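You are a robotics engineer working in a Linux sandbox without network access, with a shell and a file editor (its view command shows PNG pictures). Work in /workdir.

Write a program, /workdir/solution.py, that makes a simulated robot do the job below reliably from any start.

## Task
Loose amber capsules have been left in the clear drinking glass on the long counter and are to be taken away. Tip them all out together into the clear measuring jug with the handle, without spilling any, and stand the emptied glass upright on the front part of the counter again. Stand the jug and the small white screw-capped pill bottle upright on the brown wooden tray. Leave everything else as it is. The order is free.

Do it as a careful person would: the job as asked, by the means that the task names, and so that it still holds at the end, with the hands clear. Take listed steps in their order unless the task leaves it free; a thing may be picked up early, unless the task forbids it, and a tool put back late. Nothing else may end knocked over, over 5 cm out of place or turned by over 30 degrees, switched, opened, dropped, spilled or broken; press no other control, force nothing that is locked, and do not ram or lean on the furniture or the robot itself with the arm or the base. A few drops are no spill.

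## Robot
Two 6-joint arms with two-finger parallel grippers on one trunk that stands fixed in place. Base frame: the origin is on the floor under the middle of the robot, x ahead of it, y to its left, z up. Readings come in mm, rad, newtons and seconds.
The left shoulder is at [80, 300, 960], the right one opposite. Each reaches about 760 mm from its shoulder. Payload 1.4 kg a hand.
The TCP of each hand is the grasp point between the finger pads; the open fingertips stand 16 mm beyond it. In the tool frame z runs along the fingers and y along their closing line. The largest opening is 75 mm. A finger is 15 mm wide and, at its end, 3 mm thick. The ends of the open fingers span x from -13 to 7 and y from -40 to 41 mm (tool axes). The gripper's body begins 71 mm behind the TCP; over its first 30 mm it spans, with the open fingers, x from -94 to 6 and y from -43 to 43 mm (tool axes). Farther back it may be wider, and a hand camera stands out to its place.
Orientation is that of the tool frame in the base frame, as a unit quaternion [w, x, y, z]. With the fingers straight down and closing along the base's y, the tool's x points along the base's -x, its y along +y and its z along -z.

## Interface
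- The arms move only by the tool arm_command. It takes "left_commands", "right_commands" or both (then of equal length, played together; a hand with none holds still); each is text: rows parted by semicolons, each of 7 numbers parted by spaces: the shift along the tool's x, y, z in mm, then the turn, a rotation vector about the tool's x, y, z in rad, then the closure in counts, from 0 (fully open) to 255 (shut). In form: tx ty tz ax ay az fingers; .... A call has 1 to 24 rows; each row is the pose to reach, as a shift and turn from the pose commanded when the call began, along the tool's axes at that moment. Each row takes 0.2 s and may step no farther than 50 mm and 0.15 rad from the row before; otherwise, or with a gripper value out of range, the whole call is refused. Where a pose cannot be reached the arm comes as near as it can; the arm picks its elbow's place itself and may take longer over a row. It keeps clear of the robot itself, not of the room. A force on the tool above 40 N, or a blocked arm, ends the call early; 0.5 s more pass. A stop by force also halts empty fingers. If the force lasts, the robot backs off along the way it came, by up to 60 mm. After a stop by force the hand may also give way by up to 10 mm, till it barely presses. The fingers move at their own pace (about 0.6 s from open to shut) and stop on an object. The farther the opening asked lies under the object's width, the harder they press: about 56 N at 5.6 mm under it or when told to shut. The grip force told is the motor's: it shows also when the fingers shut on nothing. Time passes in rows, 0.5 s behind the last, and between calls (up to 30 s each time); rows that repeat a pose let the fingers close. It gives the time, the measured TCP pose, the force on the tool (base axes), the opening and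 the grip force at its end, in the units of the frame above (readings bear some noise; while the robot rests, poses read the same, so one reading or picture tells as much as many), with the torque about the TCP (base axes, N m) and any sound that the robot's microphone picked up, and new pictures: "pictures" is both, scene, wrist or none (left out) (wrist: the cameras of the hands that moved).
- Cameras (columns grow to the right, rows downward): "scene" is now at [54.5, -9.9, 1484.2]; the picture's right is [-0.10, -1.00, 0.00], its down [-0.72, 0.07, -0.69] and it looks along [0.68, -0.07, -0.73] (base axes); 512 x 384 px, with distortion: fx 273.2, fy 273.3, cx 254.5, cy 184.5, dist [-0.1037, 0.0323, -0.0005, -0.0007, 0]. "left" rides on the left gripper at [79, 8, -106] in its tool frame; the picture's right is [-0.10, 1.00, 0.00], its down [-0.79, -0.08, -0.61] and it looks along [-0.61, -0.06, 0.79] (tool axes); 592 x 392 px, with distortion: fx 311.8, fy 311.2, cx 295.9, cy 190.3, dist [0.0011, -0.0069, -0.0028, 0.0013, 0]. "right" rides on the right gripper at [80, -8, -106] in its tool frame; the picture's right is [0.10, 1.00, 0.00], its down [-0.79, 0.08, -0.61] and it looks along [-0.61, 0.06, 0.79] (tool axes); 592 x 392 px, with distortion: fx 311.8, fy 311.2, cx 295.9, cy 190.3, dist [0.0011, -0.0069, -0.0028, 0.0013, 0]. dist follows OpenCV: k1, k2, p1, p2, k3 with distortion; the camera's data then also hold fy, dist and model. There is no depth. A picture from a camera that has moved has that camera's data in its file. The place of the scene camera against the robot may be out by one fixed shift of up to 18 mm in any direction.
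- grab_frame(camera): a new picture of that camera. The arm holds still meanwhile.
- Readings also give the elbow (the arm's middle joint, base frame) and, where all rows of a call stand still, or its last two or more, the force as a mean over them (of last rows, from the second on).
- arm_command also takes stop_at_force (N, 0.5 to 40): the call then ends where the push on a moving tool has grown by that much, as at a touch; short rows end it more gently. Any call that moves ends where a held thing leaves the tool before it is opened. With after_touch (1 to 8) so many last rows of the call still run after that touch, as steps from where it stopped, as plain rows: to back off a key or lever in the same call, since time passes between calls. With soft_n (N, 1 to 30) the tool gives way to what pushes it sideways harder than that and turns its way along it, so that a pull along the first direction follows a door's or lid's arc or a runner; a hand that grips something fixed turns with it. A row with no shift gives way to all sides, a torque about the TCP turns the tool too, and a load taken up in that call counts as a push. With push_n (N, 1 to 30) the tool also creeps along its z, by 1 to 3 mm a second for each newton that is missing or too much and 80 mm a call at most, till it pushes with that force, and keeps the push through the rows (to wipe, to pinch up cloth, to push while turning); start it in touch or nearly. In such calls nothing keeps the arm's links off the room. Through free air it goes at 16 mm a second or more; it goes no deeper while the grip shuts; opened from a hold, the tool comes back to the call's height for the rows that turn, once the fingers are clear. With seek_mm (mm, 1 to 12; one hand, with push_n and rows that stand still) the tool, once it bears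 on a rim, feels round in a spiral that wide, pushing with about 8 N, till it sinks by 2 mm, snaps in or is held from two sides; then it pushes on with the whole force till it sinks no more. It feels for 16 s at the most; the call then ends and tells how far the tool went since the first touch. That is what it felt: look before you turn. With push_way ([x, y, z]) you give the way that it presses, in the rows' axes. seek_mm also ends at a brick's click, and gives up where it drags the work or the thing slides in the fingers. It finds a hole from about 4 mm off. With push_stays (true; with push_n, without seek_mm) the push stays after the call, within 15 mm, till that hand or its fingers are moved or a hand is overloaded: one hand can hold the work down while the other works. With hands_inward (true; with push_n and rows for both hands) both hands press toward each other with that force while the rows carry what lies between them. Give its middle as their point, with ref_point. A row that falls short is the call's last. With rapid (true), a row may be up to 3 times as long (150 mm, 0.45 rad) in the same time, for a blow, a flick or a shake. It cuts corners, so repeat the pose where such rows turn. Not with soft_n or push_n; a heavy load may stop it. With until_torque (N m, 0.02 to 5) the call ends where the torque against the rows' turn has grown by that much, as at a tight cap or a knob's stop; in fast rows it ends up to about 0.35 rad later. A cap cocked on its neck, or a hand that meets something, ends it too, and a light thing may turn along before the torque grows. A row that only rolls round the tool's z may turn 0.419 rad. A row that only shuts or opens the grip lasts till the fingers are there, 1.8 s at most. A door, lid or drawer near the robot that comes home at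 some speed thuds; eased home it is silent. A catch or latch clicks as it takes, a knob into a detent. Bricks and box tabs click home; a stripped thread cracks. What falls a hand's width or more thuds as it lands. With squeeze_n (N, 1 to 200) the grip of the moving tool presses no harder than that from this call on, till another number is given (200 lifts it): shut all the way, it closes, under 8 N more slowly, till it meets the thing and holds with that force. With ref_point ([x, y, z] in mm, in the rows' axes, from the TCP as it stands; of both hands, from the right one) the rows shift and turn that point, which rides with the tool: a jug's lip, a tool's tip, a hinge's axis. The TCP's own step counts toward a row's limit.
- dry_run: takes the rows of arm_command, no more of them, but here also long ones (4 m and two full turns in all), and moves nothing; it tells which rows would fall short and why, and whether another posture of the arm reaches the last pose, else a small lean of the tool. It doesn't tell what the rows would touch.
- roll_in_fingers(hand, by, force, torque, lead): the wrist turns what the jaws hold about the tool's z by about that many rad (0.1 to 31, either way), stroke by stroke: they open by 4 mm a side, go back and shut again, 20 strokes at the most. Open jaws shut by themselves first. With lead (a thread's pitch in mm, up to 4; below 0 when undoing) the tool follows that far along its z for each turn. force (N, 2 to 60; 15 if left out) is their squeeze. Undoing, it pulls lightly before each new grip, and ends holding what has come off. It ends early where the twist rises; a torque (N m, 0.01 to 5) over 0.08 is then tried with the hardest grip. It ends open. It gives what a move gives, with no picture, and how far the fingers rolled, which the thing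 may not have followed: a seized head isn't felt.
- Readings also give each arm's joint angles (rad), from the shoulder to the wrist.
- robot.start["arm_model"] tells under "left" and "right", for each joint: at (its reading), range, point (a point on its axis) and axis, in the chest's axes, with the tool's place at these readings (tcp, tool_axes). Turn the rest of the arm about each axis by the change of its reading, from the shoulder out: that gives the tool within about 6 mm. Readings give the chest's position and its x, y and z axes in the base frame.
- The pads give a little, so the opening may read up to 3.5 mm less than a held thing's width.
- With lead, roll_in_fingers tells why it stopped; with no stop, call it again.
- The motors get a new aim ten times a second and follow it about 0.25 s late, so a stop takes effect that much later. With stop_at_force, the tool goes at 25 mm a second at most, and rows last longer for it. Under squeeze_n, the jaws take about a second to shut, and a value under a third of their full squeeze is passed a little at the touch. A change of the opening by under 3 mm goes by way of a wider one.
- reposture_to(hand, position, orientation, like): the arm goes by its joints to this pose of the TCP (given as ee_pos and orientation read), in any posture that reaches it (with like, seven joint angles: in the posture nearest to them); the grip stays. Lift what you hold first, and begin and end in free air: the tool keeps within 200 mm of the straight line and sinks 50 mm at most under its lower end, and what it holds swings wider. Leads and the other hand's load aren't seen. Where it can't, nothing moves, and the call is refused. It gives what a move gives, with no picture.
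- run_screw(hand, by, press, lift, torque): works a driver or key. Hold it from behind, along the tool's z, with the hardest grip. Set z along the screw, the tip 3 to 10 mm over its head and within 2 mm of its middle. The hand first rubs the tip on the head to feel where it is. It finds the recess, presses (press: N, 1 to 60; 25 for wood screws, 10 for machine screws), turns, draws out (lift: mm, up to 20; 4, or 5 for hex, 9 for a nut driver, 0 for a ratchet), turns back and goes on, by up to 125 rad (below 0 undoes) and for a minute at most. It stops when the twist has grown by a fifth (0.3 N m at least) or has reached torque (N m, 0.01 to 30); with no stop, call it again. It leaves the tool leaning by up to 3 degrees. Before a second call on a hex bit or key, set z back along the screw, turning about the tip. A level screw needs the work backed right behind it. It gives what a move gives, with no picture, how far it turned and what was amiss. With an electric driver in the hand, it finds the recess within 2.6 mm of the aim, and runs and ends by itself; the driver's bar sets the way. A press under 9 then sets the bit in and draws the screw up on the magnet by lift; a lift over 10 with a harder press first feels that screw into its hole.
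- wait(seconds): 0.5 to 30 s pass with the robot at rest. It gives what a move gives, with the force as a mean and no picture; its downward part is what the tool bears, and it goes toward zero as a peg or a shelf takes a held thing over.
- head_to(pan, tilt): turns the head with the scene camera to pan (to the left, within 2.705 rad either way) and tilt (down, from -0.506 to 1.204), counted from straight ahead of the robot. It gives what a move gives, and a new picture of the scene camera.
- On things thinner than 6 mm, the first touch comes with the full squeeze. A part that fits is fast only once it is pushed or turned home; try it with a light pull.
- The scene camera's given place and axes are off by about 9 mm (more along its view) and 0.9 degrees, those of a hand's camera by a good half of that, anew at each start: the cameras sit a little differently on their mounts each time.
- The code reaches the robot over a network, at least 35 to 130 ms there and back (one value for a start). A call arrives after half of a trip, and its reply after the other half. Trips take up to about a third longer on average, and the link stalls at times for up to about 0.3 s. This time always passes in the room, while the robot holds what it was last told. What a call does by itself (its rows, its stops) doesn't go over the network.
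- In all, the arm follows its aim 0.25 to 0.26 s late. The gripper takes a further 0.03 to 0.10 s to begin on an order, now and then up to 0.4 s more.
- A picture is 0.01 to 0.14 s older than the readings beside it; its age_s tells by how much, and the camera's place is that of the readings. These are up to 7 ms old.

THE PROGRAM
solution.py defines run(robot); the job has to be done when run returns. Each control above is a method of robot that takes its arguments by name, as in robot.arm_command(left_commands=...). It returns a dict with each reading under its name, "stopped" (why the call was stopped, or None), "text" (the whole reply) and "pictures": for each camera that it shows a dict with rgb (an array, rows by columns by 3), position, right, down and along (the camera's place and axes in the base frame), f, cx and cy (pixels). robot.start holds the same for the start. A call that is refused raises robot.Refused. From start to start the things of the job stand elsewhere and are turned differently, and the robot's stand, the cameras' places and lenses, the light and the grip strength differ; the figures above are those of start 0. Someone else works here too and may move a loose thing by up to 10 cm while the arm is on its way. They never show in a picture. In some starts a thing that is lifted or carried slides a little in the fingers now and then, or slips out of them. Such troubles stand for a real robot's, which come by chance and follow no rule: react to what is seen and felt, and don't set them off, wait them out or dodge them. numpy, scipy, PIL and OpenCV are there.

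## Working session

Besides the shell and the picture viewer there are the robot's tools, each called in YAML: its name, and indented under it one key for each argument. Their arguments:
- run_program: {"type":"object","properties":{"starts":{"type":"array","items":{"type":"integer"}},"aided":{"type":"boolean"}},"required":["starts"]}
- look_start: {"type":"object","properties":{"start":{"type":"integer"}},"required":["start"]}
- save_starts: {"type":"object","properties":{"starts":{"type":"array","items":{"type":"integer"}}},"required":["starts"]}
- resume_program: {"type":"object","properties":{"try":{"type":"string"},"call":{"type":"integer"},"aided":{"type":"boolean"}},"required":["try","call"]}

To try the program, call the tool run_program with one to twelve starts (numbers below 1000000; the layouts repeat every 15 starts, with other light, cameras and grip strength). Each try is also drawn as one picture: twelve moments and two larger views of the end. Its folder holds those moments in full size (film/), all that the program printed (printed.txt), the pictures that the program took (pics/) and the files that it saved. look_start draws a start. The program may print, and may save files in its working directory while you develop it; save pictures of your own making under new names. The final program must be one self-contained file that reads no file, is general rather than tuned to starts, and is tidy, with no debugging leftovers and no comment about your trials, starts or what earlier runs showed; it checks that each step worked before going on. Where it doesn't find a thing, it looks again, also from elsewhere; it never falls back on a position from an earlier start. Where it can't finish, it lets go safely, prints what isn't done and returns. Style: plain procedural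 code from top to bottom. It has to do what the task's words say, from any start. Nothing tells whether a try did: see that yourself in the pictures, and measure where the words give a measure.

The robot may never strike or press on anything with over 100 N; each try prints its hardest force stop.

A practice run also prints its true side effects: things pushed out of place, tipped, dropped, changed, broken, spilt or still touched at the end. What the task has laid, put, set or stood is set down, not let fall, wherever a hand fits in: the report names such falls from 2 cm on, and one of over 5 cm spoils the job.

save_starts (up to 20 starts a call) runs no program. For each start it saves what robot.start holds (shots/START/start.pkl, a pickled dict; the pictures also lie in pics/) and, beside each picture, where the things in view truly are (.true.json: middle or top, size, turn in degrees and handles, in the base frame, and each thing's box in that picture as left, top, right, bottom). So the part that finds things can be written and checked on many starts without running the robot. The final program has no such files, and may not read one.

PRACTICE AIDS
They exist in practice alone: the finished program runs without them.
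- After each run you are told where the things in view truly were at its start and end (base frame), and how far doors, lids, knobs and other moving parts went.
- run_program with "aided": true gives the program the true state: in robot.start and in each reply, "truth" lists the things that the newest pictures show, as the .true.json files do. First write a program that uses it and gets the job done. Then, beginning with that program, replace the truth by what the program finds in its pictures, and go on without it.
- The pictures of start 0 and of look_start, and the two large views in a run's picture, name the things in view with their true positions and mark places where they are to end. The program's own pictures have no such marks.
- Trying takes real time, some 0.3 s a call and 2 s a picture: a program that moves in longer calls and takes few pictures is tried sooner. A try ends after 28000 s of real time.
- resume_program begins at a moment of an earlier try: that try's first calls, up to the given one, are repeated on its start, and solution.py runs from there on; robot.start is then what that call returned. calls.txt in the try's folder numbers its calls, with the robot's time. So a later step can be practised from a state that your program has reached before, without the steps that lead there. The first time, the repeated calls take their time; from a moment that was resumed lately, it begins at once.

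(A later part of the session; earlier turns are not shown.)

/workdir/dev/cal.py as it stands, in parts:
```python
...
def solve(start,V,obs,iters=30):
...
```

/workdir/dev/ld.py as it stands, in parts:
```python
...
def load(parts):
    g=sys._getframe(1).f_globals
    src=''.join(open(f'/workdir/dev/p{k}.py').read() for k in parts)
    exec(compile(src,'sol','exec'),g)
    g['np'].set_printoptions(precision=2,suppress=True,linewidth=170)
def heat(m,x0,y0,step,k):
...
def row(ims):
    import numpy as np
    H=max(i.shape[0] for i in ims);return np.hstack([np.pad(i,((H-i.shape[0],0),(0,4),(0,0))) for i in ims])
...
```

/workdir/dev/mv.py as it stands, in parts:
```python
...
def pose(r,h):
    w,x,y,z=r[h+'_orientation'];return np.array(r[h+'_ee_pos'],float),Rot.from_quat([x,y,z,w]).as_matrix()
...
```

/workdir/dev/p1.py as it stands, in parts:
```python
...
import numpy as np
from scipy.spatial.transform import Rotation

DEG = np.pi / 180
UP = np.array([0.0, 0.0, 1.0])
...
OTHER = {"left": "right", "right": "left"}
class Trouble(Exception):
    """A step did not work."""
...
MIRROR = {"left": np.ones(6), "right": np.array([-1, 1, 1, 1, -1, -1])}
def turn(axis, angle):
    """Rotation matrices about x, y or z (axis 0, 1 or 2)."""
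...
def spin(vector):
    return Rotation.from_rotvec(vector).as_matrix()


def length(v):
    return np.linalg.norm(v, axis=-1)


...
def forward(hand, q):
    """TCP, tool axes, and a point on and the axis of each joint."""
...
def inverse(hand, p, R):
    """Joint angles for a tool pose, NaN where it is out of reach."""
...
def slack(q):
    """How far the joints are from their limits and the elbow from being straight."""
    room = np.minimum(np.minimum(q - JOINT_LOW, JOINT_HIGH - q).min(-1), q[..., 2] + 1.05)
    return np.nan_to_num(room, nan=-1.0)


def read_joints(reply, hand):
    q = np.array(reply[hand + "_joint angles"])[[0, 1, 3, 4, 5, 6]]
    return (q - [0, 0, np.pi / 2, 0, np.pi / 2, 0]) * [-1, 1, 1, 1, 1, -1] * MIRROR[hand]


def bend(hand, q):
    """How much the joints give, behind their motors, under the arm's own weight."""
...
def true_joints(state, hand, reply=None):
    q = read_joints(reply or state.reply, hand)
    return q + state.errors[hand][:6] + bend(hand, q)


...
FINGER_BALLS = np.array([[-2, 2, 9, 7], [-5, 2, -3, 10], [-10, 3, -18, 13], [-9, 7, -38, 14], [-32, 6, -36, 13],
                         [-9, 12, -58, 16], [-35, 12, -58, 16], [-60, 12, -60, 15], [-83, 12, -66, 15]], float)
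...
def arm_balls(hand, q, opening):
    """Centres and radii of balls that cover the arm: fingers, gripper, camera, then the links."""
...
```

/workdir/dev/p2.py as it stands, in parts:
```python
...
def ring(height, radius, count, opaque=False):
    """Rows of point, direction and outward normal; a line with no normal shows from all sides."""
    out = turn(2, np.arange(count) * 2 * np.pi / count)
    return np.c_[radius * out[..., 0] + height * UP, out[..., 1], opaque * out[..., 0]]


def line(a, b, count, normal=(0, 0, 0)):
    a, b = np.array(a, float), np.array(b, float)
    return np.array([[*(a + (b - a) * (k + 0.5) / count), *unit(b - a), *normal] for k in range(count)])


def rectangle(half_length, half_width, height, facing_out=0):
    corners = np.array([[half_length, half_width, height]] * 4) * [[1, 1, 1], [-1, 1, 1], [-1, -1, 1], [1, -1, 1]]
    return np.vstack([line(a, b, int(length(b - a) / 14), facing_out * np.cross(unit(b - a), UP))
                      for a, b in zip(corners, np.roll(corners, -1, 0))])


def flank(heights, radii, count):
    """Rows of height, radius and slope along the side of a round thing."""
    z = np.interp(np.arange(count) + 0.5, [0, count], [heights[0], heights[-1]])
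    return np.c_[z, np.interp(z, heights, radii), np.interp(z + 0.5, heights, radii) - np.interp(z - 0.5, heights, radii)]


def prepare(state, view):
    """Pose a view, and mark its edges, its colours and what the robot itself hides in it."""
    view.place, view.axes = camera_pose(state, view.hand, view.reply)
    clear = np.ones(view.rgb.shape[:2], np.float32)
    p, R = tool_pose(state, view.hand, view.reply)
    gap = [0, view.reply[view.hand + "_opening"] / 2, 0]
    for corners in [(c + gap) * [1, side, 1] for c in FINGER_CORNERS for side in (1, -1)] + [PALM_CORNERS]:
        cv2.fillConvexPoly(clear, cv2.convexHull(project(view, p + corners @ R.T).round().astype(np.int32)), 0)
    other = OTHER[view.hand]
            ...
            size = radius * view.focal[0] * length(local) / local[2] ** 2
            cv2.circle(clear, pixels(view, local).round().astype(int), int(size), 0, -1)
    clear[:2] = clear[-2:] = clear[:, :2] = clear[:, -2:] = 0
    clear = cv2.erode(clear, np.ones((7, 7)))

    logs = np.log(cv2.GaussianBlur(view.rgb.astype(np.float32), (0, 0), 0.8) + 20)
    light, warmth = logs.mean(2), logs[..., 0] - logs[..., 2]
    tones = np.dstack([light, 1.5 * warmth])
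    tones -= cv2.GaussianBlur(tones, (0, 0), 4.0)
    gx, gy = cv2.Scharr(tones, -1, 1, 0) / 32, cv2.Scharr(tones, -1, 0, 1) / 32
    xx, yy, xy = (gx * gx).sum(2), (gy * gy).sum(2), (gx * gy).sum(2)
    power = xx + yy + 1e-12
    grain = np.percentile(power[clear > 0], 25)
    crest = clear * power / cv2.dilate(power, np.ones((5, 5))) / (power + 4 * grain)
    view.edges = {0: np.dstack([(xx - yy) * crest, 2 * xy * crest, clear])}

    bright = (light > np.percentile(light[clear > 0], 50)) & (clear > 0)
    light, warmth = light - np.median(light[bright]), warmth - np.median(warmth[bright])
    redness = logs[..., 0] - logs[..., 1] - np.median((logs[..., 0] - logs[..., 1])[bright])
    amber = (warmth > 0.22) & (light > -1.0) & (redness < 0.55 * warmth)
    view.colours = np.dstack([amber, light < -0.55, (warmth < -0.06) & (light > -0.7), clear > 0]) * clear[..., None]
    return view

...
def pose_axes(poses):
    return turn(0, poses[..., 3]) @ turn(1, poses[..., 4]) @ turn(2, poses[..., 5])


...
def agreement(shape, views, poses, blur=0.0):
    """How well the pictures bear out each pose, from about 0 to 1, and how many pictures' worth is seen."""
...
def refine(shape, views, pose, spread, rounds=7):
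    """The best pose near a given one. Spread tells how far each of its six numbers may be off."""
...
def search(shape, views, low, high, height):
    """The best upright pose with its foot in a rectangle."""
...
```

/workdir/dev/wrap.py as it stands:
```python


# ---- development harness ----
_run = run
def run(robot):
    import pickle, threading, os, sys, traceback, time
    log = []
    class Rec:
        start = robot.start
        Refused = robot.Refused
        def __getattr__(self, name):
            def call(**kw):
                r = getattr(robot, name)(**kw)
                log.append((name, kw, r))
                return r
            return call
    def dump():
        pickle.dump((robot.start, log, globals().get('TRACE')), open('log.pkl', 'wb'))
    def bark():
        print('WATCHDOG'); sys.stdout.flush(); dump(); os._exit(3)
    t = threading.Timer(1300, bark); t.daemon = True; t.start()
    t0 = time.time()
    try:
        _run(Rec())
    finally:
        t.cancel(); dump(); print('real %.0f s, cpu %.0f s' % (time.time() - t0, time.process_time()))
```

View /workdir/tmp/m.png

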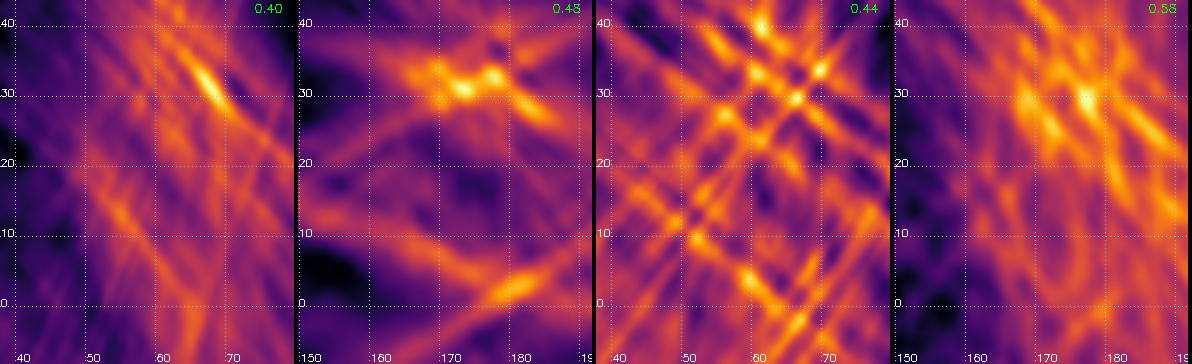

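```bash
cd /workdir/dev; python3 - <<'E'
s=open('p2.py').read()
s=s.replace("    tones -= cv2.GaussianBlur(tones, (0, 0), 4.0)\n","")
s=s.replace("""    crest = clear * power / cv2.dilate(power, np.ones((5, 5))) / (power + 4 * grain)
""","""    crest = clear * power / cv2.dilate(power, np.ones((K1, K1))) / (power + K2 * cv2.GaussianBlur(power, (0, 0), 3) + K3 * grain)
""")
s=s.replace('''def prepare(state, view):''','''def tint(points, amber=0.0, dark=0.0, white=0.0):
    return np.c_[points[:, :3], np.tile([amber, dark, white], (len(points), 1))]


def new_shape(lines, side=np.zeros((0, 3)), tints=np.zeros((0, 6)), step=5.0, turns=(0.0,)):
    return SimpleNamespace(lines=np.vstack(lines), flank=side, tints=tints, step=step, turns=np.array(turns))


K1, K2, K3 = 3, 1.0, 4
GLASS_SIDE = [0, 15, 30, 45, 60, 85, 100], [29, 30.3, 33, 34.3, 35.3, 36.5, 37]
BOTTLE_SIDE = [0, 62, 72, 80, 100], [26, 26, 21.5, 21.5, 21.5]
JUG_SIDE = [0, 145], [49, 58.3]
HANDLE_OUT = 94.0
TRAY_HALF, TRAY_WALL, TRAY_FLOOR, TRAY_HEIGHT = np.array([178.2, 67.0]), 8.0, 6.0, 32.0

GLASS = new_shape([ring(100, 36.5, 20), ring(0.5, 28.5, 10)], flank(*GLASS_SIDE, 16))
FULL_GLASS = new_shape([GLASS.lines], GLASS.flank, tint(np.vstack([ring(19, 7, 3), ring(19, 17, 7)]), amber=0.3))
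BOTTLE = new_shape([ring(99.5, 20.7, 16), ring(1, 25.5, 12, True)],
                   np.vstack([flank([3, 62], [26, 26], 10), flank([81, 98], [21.3, 21.3], 4)]),
                   tint(np.vstack([ring(z, 10, 3) for z in (20, 45, 70, 95)]), white=0.15))
JUG = new_shape([ring(145, 57.7, 20), ring(0, 39.5, 16), ring(1, 49.3, 12)], flank(*JUG_SIDE, 16), step=6.0)
HANDLE = new_shape([line([-36, y, 140], [-5, y, 140], 3) for y in (-9, 9)]
                   + [line([-141, y, 145], [-163, y / 6, 145], 3) for y in (-30, 30)], flank([50, 128], [8.5, 8.5], 10))
TRAY = new_shape([rectangle(*TRAY_HALF, TRAY_HEIGHT), rectangle(*TRAY_HALF, 0, 1)],
                 tints=np.vstack([tint(rectangle(*TRAY_HALF - 14, 20)[::2], dark=1), tint(rectangle(*TRAY_HALF + 22, 20)[::2], dark=-0.5)]),
                 step=20.0, turns=np.arange(0, 180, 7.5) * DEG)


def prepare(state, view):''')
open('p2.py','w').write(s)
E
cat > t14.py <<'E'
from ld import *
load('12')
lay=pickle.load(open('../tmp/lay.pkl','rb'))
G={}
for s in (0,2,12,13):
    S,V=pickle.load(open(f'../tmp/S{s}.pkl','rb'))
    for v in V: prepare(S,v)
    for n,shape in (('tooth glass',FULL_GLASS),('pill bottle',BOTTLE),('measuring jug',JUG),('wooden tray',TRAY)):
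        t=time.time();pose,sc,seen=search(shape,V[:12],[360,-480],[700,560],860);t=time.time()-t
        p2,sc2,_=refine(shape,V,pose,np.array([2,2,3,0,0,.01*(shape is TRAY)]))
        print(s,n,pose[:2],'%.1f'%(pose[5]/DEG),'score %.2f seen %.1f'%(sc,seen),pose[:2]-lay[s][n]['centre'][:2],lay[s][n]['yaw'],'z',p2[:3]-pose[:3],'%.2f %.1fs'%(sc2,t))
        G[s,n]=p2
        if shape is JUG:
            a=np.arange(-180,180,3)*DEG;P=np.c_[pose[:3]+HANDLE_OUT*turn(2,a)[...,0],0*a,0*a,a];h=agreement(HANDLE,V,P,2)[0];k=h.argmax()
            print('   handle',a[k]/DEG,'%.2f %.2f'%(h[k],h[np.abs((a-a[k]+np.pi)%(2*np.pi)-np.pi)>.4].max()))
pickle.dump(G,open('../tmp/G.pkl','wb'))
E
python3 t14.py
```

```text
0 tooth glass [527.92 200.56] 0.0 score 0.37 seen 7.1 [-12.08  10.56] -90.0 z [ 1.62 -0.17 -3.5 ] 0.40 4.3s
0 pill bottle [439.42 259.29] 0.0 score 0.37 seen 3.8 [-12.58   7.29] -124.0 z [ 0.33  0.32 -2.58] 0.44 4.9s
0 measuring jug [554.49  46.58] 0.0 score 0.20 seen 8.4 [-2.51 25.58] -107.0 z [ 0.85  0.06 -5.38] 0.23 4.4s
   handle -105.0 0.19 0.10
0 wooden tray [ 503.88 -311.98] 101.1 score 0.63 seen 3.8 [ 0.88 12.02] -80.0 z [ 2.05 -1.55 -2.32] 0.72 16.1s
2 tooth glass [592.89 195.39] 0.0 score 0.37 seen 7.2 [  1.89 -13.61] -105.0 z [ 1.67 -0.63 -5.26] 0.42 5.1s
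2 pill bottle [625.94 308.72] 0.0 score 0.31 seen 5.1 [  4.94 -16.28] 65.0 z [ 0.28 -0.07 -5.32] 0.40 4.3s
2 measuring jug [603.64  56.21] 0.0 score 0.23 seen 9.1 [-14.36  -8.79] -18.0 z [ 0.19  0.43 -5.75] 0.26 4.3s
   handle 123.0 0.07 0.07
2 wooden tray [ 578.93 -244.94] 88.1 score 0.69 seen 4.7 [ -9.07 -10.94] -91.0 z [ 2.23 -0.69 -2.81] 0.75 17.5s
12 tooth glass [512.73 102.49] 0.0 score 0.43 seen 7.7 [-16.27   4.49] 166.0 z [0.06 0.04 1.62] 0.44 5.1s
12 pill bottle [491.93 403.02] 0.0 score 0.44 seen 4.2 [-21.07   1.02] -178.0 z [-0.34 -0.06  1.37] 0.46 4.4s
12 measuring jug [517.63 -47.78] 0.0 score 0.25 seen 8.1 [-12.37  20.22] -97.0 z [0.18 0.23 0.54] 0.25 4.1s
   handle -96.0 0.19 0.10
12 wooden tray [ 519.15 -358.77] 89.6 score 0.76 seen 3.7 [-10.85  10.23] 89.0 z [ 0.39 -0.38 -0.41] 0.77 18.3s
13 tooth glass [551.67 247.78] 0.0 score 0.35 seen 6.8 [-11.33   7.78] 102.0 z [ 3.03 -0.5  -5.05] 0.41 6.1s
13 pill bottle [543.04 410.36] 0.0 score 0.37 seen 4.3 [-13.96   6.36] -12.0 z [ 0.22  0.12 -5.53] 0.45 4.4s
13 measuring jug [519.23  72.28] 0.0 score 0.23 seen 8.3 [-1.77 -4.72] 112.0 z [ 0.51 -0.36 -5.59] 0.25 3.6s
   handle 114.0 0.17 0.06
13 wooden tray [ 478.51 -268.68] 81.0 score 0.64 seen 3.9 [-4.49 13.32] -100.0 z [ 2.92 -1.95 -3.9 ] 0.69 17.4s
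```

```bash
cd /workdir/dev; python3 - <<'E'
from ld import *
load('1')
for s in (0,12):
    st,log,T=pickle.load(open(f'../runs/005_start{s}/log.pkl','rb'))
    for h in ('left',):
        t=[x for x in T if x[0]==h]
        A=np.array([x[1] for x in t])/DEG;M=np.array([x[2] for x in t])/DEG
        print(s,h)
        for k in range(0,7): print(np.sign(A[k]-A[k-1]).astype(int),(A-M)[k],np.array(t[k][3]))
        k0=13
        for j in range(6):
            print(j,'aim',(A[k0+1+10*j:k0+11+10*j,j]-A[k0,j]),'\n  gap',(A-M)[k0+1+10*j:k0+11+10*j,j])
print({k:v for k,v in log[-1][2].items() if k!='pictures'})
E
```

```text
0 left
[ 1 -1  1  1 -1  1] [ 0.52 -0.1  -0.53 -0.1  -0.92  0.27] [-1.2 -2.5 -3.2]
[ 1  1 -1  0 -1  1] [ 0.42  0.52 -0.5   0.19 -0.71  0.31] [-4.1 -3.9 -3.3]
[-1 -1  1 -1  1  0] [-0.3   0.1  -0.17 -0.19  0.39  0.31] [0.3 0.7 3.2]
[-1  1  1 -1  1 -1] [-3.42  2.29  1.38 -0.81  3.8  -1.4 ] [ 0.9  3.  -0.2]
[ 1  0 -1  1 -1 -1] [-4.27  0.52  1.91 -1.47  3.41 -2.5 ] [-1.9  0.3 -2. ]
[ 1  1 -1 -1 -1 -1] [-2.72 -0.21  1.7  -1.98  2.61 -0.1 ] [-6.4 -0.6 -3.6]
[ 1 -1  1  1  1  1] [-4.98 -2.11  2.98 -2.19  4.57 -2.12] [3.5 0.6 4.4]
0 aim [ 1.    1.25  1.5   1.25  1.    0.75  0.5   0.25  0.   -0.5 ] 
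  gap [-3.31 -3.29 -3.21 -3.34 -3.59 -3.67 -3.81 -3.77 -3.73 -3.72]
1 aim [ 1.    1.25  1.5   1.25  1.    0.75  0.5   0.25  0.   -0.5 ] 
  gap [-0.45 -0.6  -0.47 -0.72 -0.97 -1.22 -1.47 -1.6  -1.85 -2.06]
2 aim [ 1.    1.25  1.5   1.25  1.    0.75  0.5   0.25  0.   -0.5 ] 
  gap [2.17 2.42 2.67 2.42 2.29 2.15 2.3  2.11 1.86 2.28]
3 aim [ 3.    3.75  4.5   3.75  3.    2.25  1.5   0.75  0.   -1.5 ] 
  gap [-2.01 -1.66 -2.   -2.46 -3.04 -2.59 -2.59 -2.77 -2.43 -2.33]
4 aim [ 3.    3.75  4.5   3.75  3.    2.25  1.5   0.75  0.   -1.5 ] 
  gap [3.96 3.97 4.03 3.28 3.22 3.39 3.04 3.32 3.03 3.25]
5 aim [ 3.    3.75  4.5   3.75  3.    2.25  1.5   0.75  0.   -1.5 ] 
  gap [1.16 1.11 1.17 0.71 0.47 0.35 0.4  0.34 0.45 0.78]
12 left
[ 1 -1  1  1 -1  1] [ 0.69  0.18 -0.53 -0.21 -0.97  0.62] [-1.1 -1.7 -2.7]
[ 1  1 -1  0 -1  1] [ 0.19  0.18  0.01  0.02 -0.71  0.31] [-4.3 -3.5 -3.9]
[-1 -1  1 -1  1  0] [-0.7  -0.08  0.11 -0.3   0.62  0.19] [ 0.7  0.8 -0.3]
[-1  1  1 -1  1 -1] [-3.48  2.41  2.01 -2.12  4.08 -0.71] [-0.5  2.   0.8]
[ 1  0 -1  1 -1 -1] [-4.79  0.57  1.79 -1.47  3.7  -2.73] [-2.3 -0.1 -4.3]
[ 1  1 -1 -1 -1 -1] [-3.01  1.11 -0.3  -1.29  2.61  0.53] [-5.  -0.3 -2.1]
[ 1 -1  1  1  1  1] [-5.33 -1.88  3.38 -2.42  4.92 -2.29] [ 2.1 -0.8  3. ]
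0 aim [ 1.    1.25  1.5   1.25  1.    0.75  0.5   0.25  0.   -0.5 ] 
  gap [-3.94 -3.97 -3.84 -3.97 -4.   -3.96 -4.04 -4.17 -4.02 -4.01]
1 aim [ 1.    1.25  1.5   1.25  1.    0.75  0.5   0.25  0.   -0.5 ] 
  gap [-0.56 -0.31 -0.47 -0.83 -0.97 -1.22 -1.58 -1.6  -1.56 -1.66]
2 aim [ 1.    1.25  1.5   1.25  1.    0.75  0.5   0.25  0.   -0.5 ] 
  gap [2.69 2.42 2.16 2.25 2.17 1.92 2.3  2.46 2.26 1.99]
3 aim [ 3.    3.75  4.5   3.75  3.    2.25  1.5   0.75  0.   -1.5 ] 
  gap [-2.24 -1.66 -2.   -2.18 -2.81 -2.88 -2.42 -2.37 -2.6  -2.21]
4 aim [ 3.    3.75  4.5   3.75  3.    2.25  1.5   0.75  0.   -1.5 ] 
  gap [4.54 4.49 4.32 3.68 3.33 3.39 3.55 3.38 3.54 3.13]
5 aim [ 3.    3.75  4.5   3.75  3.    2.25  1.5   0.75  0.   -1.5 ] 
  gap [1.27 1.11 1.   0.53 0.59 0.35 0.46 0.63 0.39 0.78]
{'stopped': None, 'text': "time_s: 97.1\nleft_ee_pos: [561.2, 271.5, 1120.7]\nleft_orientation: [0.452, 0.007, 0.891, -0.043]\nleft_wrist_force: [6.8, 0.3, 4.6]\nleft_moment: [0.06, 0.1, -0.01]\nleft_opening: 75.0\nleft_grasp_force: 0.0\nleft_joint angles: [0.035, 0.293, 0.0, 1.175, 0.731, 1.518, 0.049]\nleft_elbow: [158.3, 298.3, 1211.9]\nright_ee_pos: [560.5, -249.1, 1117.9]\nright_orientation: [0.459, -0.029, 0.888, 0.027]\nright_wrist_force: [-3.5, -0.3, -2.6]\nright_moment: [-0.05, 0.08, 0.09]\nright_opening: 75.0\nright_grasp_force: 0.0\nright_joint angles: [0.101, 0.279, 0.0, 1.215, 0.693, 1.578, 0.03]\nright_elbow: [151.7, -291.8, 1214.3]\nleft joints allow a turn about the tool's z of: [2.094, -1.92]\nright joints allow a turn about the tool's z of: [1.92, -2.094]\nchest position: [0.0, -0.1, 960.0]\nchest axes: [[1.0, 0.0, 0.0], [0.0, 1.0, 0.0], [0.0, 0.0, 1.0]]", 'time_s': 97.1, 'left_ee_pos': [561.2, 271.5, 1120.7], 'left_orientation': [0.452, 0.007, 0.891, -0.043], 'left_wrist_force':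 [6.8, 0.3, 4.6], 'left_moment': [0.06, 0.1, -0.01], 'left_opening': 75.0, 'left_grasp_force': 0.0, 'left_joint angles': [0.035, 0.293, 0.0, 1.175, 0.731, 1.518, 0.049], 'left_elbow': [158.3, 298.3, 1211.9], 'right_ee_pos': [560.5, -249.1, 1117.9], 'right_orientation': [0.459, -0.029, 0.888, 0.027], 'right_wrist_force': [-3.5, -0.3, -2.6], 'right_moment': [-0.05, 0.08, 0.09], 'right_opening': 75.0, 'right_grasp_force': 0.0, 'right_joint angles': [0.101, 0.279, 0.0, 1.215, 0.693, 1.578, 0.03], 'right_elbow': [151.7, -291.8, 1214.3], "left joints allow a turn about the tool's z of": [2.094, -1.92], "right joints allow a turn about the tool's z of": [1.92, -2.094], 'chest position': [0.0, -0.1, 960.0], 'chest axes': [[1.0, 0.0, 0.0], [0.0, 1.0, 0.0], [0.0, 0.0, 1.0]]}
```

```bash
cd /workdir/dev
cat > p3.py <<'E'


# ---------------------------------------------------------------- keeping clear

CLUTTER = ((250, 65), (400, 450))  # from so far behind the counter's front edge on, things stand so high
PARK = np.array([25, -30, 0, 80, 0, 0]) * DEG


def corner_gap(a, b):
    """Distance from a body that ends at a = 0 one way and at b = 0 the other."""
    return np.hypot(np.maximum(a, 0), np.maximum(b, 0)) + np.minimum(np.maximum(a, b), 0)


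def in_frame(pose, points):
    return (points - pose[:3]) @ pose_axes(pose)


def room_gap(state, points, radii, grasped=None):
    """The least distance of balls from the counter and all that stands on it.

    The fingers, whose balls come first, may touch the body of the grasped thing."""
    height = points[..., 2] - state.counter[2]
    gaps = [2 * (height - radii)]
    gaps += [corner_gap(back - in_frame(state.counter, points)[..., 0], height - tall) - radii for back, tall in CLUTTER]
    from_wall = np.abs(in_frame(state.tray.pose, points)[..., :2]) - TRAY_HALF + TRAY_WALL / 2
    gaps.append(corner_gap(np.abs(from_wall.max(-1)) - TRAY_WALL / 2, height - TRAY_HEIGHT) - radii)
    for thing in (state.glass, state.jug, state.bottle):
        if thing.hand is None:
            local = in_frame(thing.pose, points)
            for out, radius, tall in thing.posts:
                gaps.append(corner_gap(length(local[..., :2] - [out, 0]) - radius, local[..., 2] - tall) - radii)
                if thing is grasped and out == 0:
                    gaps[-1][..., :2 * len(FINGER_BALLS)] = np.inf
    return np.min(gaps, (0, -1))


def arm_gap(hand, q, other_q):
    """The least distance between the two arms, for rows of joint angles of each."""
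    centres, radii = arm_balls(hand, q, 75)
    others = arm_balls(OTHER[hand], other_q, 75)[0].reshape(-1, 3)
    apart = cdist(centres.reshape(-1, 3), others) - np.tile(radii, len(other_q))
    return (apart.min(1).reshape(len(q), -1) - radii).min(1)


def held_by(state, hand):
    return next((t for t in (state.glass, state.jug, state.bottle) if t.hand == hand), None)


def load_gap(state, hand, q, thing, hold):
    p, R = forward(hand, q)[:2]
    return room_gap(state, p[:, None] + (hold.foot + thing.hull @ hold.axes.T) @ np.swapaxes(R, 1, 2), 0.0)


def clearance(state, hand, q):
    """The least distance of an arm, with what it holds, from the room and from the other arm."""
    gap = room_gap(state, *arm_balls(hand, q, state.reply[hand + "_opening"]))
    thing = held_by(state, hand)
    if thing:
        gap = np.minimum(gap, load_gap(state, hand, q, thing, thing.hold))
    return np.minimum(gap, arm_gap(hand, q, state.goal[OTHER[hand]][None]) - 20)


def swing(a, b):
    """Joint angles that change evenly from a to b."""
    return np.linspace(a, b, 2 + int(np.abs(b - a).max() / 0.04))


def straight(hand, a, b):
    """Joint angles that take the tool from a to b in a straight line, turning evenly."""
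    (p, p_end), (R, R_end) = forward(hand, np.array([a, b]))[:2]
    twist = Rotation.from_matrix(R_end @ R.T).as_rotvec()
    share = np.linspace(0, 1, 2 + int(length(p_end - p) / 12 + length(twist) / 0.06))[:, None]
    return inverse(hand, p + share * (p_end - p), spin(share * twist) @ R)


def shifted(hand, q, shift):
    p, R = forward(hand, q)[:2]
    return inverse(hand, p + shift, R)


def travelled(hand, path):
    """The way along a path, with turns counted by how far they move the gripper's ends."""
    p, R = forward(hand, path)[:2]
    steps = np.maximum(length(np.diff(p, axis=0)), 250 * length(np.diff(R, axis=0).reshape(-1, 9)) / np.sqrt(2))
    return np.r_[0, np.cumsum(np.maximum(steps, 200 * np.abs(np.diff(path, axis=0)).max(1)))]


def route(state, hand, goal):
    """A short path to the goal that keeps clear, and keeps a held thing as it is."""
    start = state.goal[hand]
    detours = []
    for end in (start, goal):
        inward = -turn(2, end[0])[:, 0]
        ways = [shifted(hand, end, up * UP + back * inward) for up in (0, 50, 110, 180) for back in (0, 70, 150)]
        detours.append([straight(hand, end, q) for q in ways if slack(q) > 0.02] or [end[None]])
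    paths = [np.vstack([out, straight(hand, out[-1], back[-1]) if held_by(state, hand) else swing(out[-1], back[-1]),
                        back[::-1]]) for out in detours[0] for back in detours[1]]
    paths = [path for path in paths if slack(path).min() > min(0.02, slack(start) - 0.01)]
    best, best_margin = None, -12
    for path in sorted(paths, key=lambda path: travelled(hand, path)[-1]):
        way, gap = travelled(hand, path), clearance(state, hand, path)
        wanted = np.minimum(28, np.minimum(gap[0] + 0.25 * way, gap[-1] + 0.25 * (way[-1] - way)) - 3)
        margin = (gap - wanted).min()
        if margin > best_margin and gap.min() > min(4, gap[0] - 2, gap[-1] - 2):
            best, best_margin = path, margin
        if best_margin >= 0:
            break
    return best


# ---------------------------------------------------------------- moving

FRICTION = np.array([0.2, 0.55, 0.25, 0.35, 0.35, 0.35]) * DEG


def command(robot, state, aims, **options):
    """One call with rows of motor angles for one hand or both."""
    texts = {}
    for hand, rows in aims.items():
        p0, R0 = forward(hand, state.aim[hand])[:2]
        p, R = forward(hand, rows)[:2]
        steps = np.c_[(p - p0) @ R0, Rotation.from_matrix(R0.T @ R).as_rotvec()]
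        texts[hand + "_commands"] = ";".join(" ".join(f"{v:.4f}" for v in step) + f" {state.closure[hand]}" for step in steps)
        state.aim[hand] = rows[-1]
    state.reply = robot.arm_command(**texts, **options)
    if state.reply["stopped"] or "out of reach" in state.reply["text"]:
        for hand in aims:
            state.aim[hand], state.goal[hand] = read_joints(state.reply, hand), true_joints(state, hand)
            state.sag[hand], state.way[hand] = np.zeros(6), np.zeros(6)
        raise Trouble(state.reply["stopped"] or "a move fell short")


def motor_aims(state, hand, rows):
    """Aims that bring the joints to these angles in spite of their offsets, their give and their friction."""
    aims = []
    for q in rows:
        state.way[hand] = np.clip(state.way[hand] + (q - state.goal[hand]) / (0.15 * DEG), -1, 1)
        state.goal[hand] = q
        aims.append(q - state.errors[hand][:6] - bend(hand, q) + state.sag[hand] + FRICTION * state.way[hand])
    return np.array(aims)


def follow(robot, state, paths, speed=140.0):
    """Move one hand or both along their paths, starting and stopping gently."""
    ways = {hand: travelled(hand, path) + 1e-6 * np.arange(len(path)) for hand, path in paths.items()}
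    rows = max(way[-1] for way in ways.values()) / (0.2 * speed)
    calls = 1 + int(rows / 19)
    pace = np.ones(3 + int(rows / calls))
    pace[[0, -1]] = 0.4
    for k in range(calls):
        share = (k + np.cumsum(np.r_[pace, 0]) / pace.sum()) / calls
        points = {hand: np.column_stack([np.interp(share * ways[hand][-1], ways[hand], q) for q in path.T])
                  for hand, path in paths.items()}
        command(robot, state, {hand: motor_aims(state, hand, points[hand]) for hand in paths})


def settle(robot, state, hand, within=(2.5, 2.5, 2.5)):
    """Correct the aim until the tool lies this near its goal, along the tool's axes."""
    goal = state.goal[hand]
    p, R, points, axes = forward(hand, goal)
    slopes = np.cross(axes, p - points).T
    for attempt in range(8):
        miss = goal - true_joints(state, hand)
        if (np.abs(slopes @ miss @ R) < within).all() and np.abs(miss).max() < 1.2 * DEG:
            return
        # The wrist makes up for what is too small a step for the arm's sticky joints.
        stays = np.r_[np.abs(miss[:3]) < 0.3 * DEG, [False] * 3]
        step = np.where(stays, 0, miss)
        step[3:5] += np.linalg.solve(slopes[:, 3:5].T @ slopes[:, 3:5] + 40 ** 2 * np.eye(2),
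                                     slopes[:, 3:5].T @ slopes @ (miss - step))
        state.sag[hand] = np.clip(state.sag[hand] + 0.8 * step, -4 * DEG, 4 * DEG)
        state.way[hand] = np.where(np.abs(step) > 0.15 * DEG, np.sign(step), state.way[hand])
        command(robot, state, {hand: motor_aims(state, hand, [goal, goal])})
    if length(slopes @ (goal - true_joints(state, hand))) > 8:
        raise Trouble(f"the {hand} hand doesn't get to its place")


def slide(robot, state, hand, goal, speed=50.0):
    path = straight(hand, state.goal[hand], goal) if slack(goal) > 0 else goal[None]
    if slack(path).min() <= 0:
        raise Trouble(f"the {hand} hand can't reach that far")
    follow(robot, state, {hand: path}, speed)


def park(robot, state, hand):
    goal = PARK * MIRROR[hand]
    if np.abs(goal - state.goal[hand]).max() > 0.01:
        path = route(state, hand, goal)
        if path is None:
            raise Trouble(f"the {hand} arm has no clear way back")
        follow(robot, state, {hand: path})


def travel(robot, state, hand, goal):
    """Go to the goal by a clear way, parking the other arm if that helps."""
    path = route(state, hand, goal)
    if path is None and not held_by(state, OTHER[hand]):
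        park(robot, state, OTHER[hand])
        path = route(state, hand, goal)
    if path is None:
        raise Trouble(f"the {hand} arm has no clear way")
    follow(robot, state, {hand: path}, 90.0 if held_by(state, hand) else 140.0)


def set_fingers(robot, state, hand, opening, **options):
    state.closure[hand] = int(255 * (1 - opening / 75))
    command(robot, state, {hand: np.tile(state.aim[hand], (6, 1))}, **options)
E
sed -i 's/^from scipy.spatial.transform import Rotation/from scipy.spatial.distance import cdist\nfrom scipy.spatial.transform import Rotation/' p1.py
cat > t15.py <<'E'
from ld import *
load('123')
G=pickle.load(open('../tmp/G.pkl','rb'))
print(forward('left',PARK)[0],arm_balls('left',PARK,75)[0][:,2].min())
hs=[]
for s,e in((0,400),(2,450),(12,400),(13,400)):
    S,V=pickle.load(open(f'../tmp/S{s}.pkl','rb'))
    for v in V: prepare(S,v)
    z=G[s,'wooden tray'][2];sh=new_shape([line([0,-400,0],[0,500,0],60)])
    p,sc,_=search(new_shape([sh.lines],turns=np.arange(-4,4.1,.5)*DEG,step=4.),V,[300,0],[520,0],z)
    print(s,p,p[5]/DEG,sc)
    x,zz=np.meshgrid(np.arange(e-70,e+30.),np.arange(-60,20.))
    P=np.c_[x.ravel(),0*x.ravel(),z+zz.ravel(),np.zeros((x.size,2)),np.full(x.size,p[5])]
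    hs.append(heat(agreement(sh,V,P)[0].reshape(x.shape),-70,-60,1,3))
cv2.imwrite('../tmp/m.png',row(hs))
E
python3 t15.py
```

```text
[ 233.04  380.69 1150.73] 960.0
0 [403.84  -4.66 857.68   0.     0.     0.03] 1.5427451636318676 0.3231822237441169
2 [458.59  -4.11 857.19   0.     0.    -0.02] -1.1849178243243845 0.4270289131661928
12 [396.05  -0.81 859.59   0.     0.     0.01] 0.5494446286608866 0.40343114706943894
13 [405.15  -3.23 856.1    0.     0.     0.02] 1.102296443508225 0.3515967015997854
```

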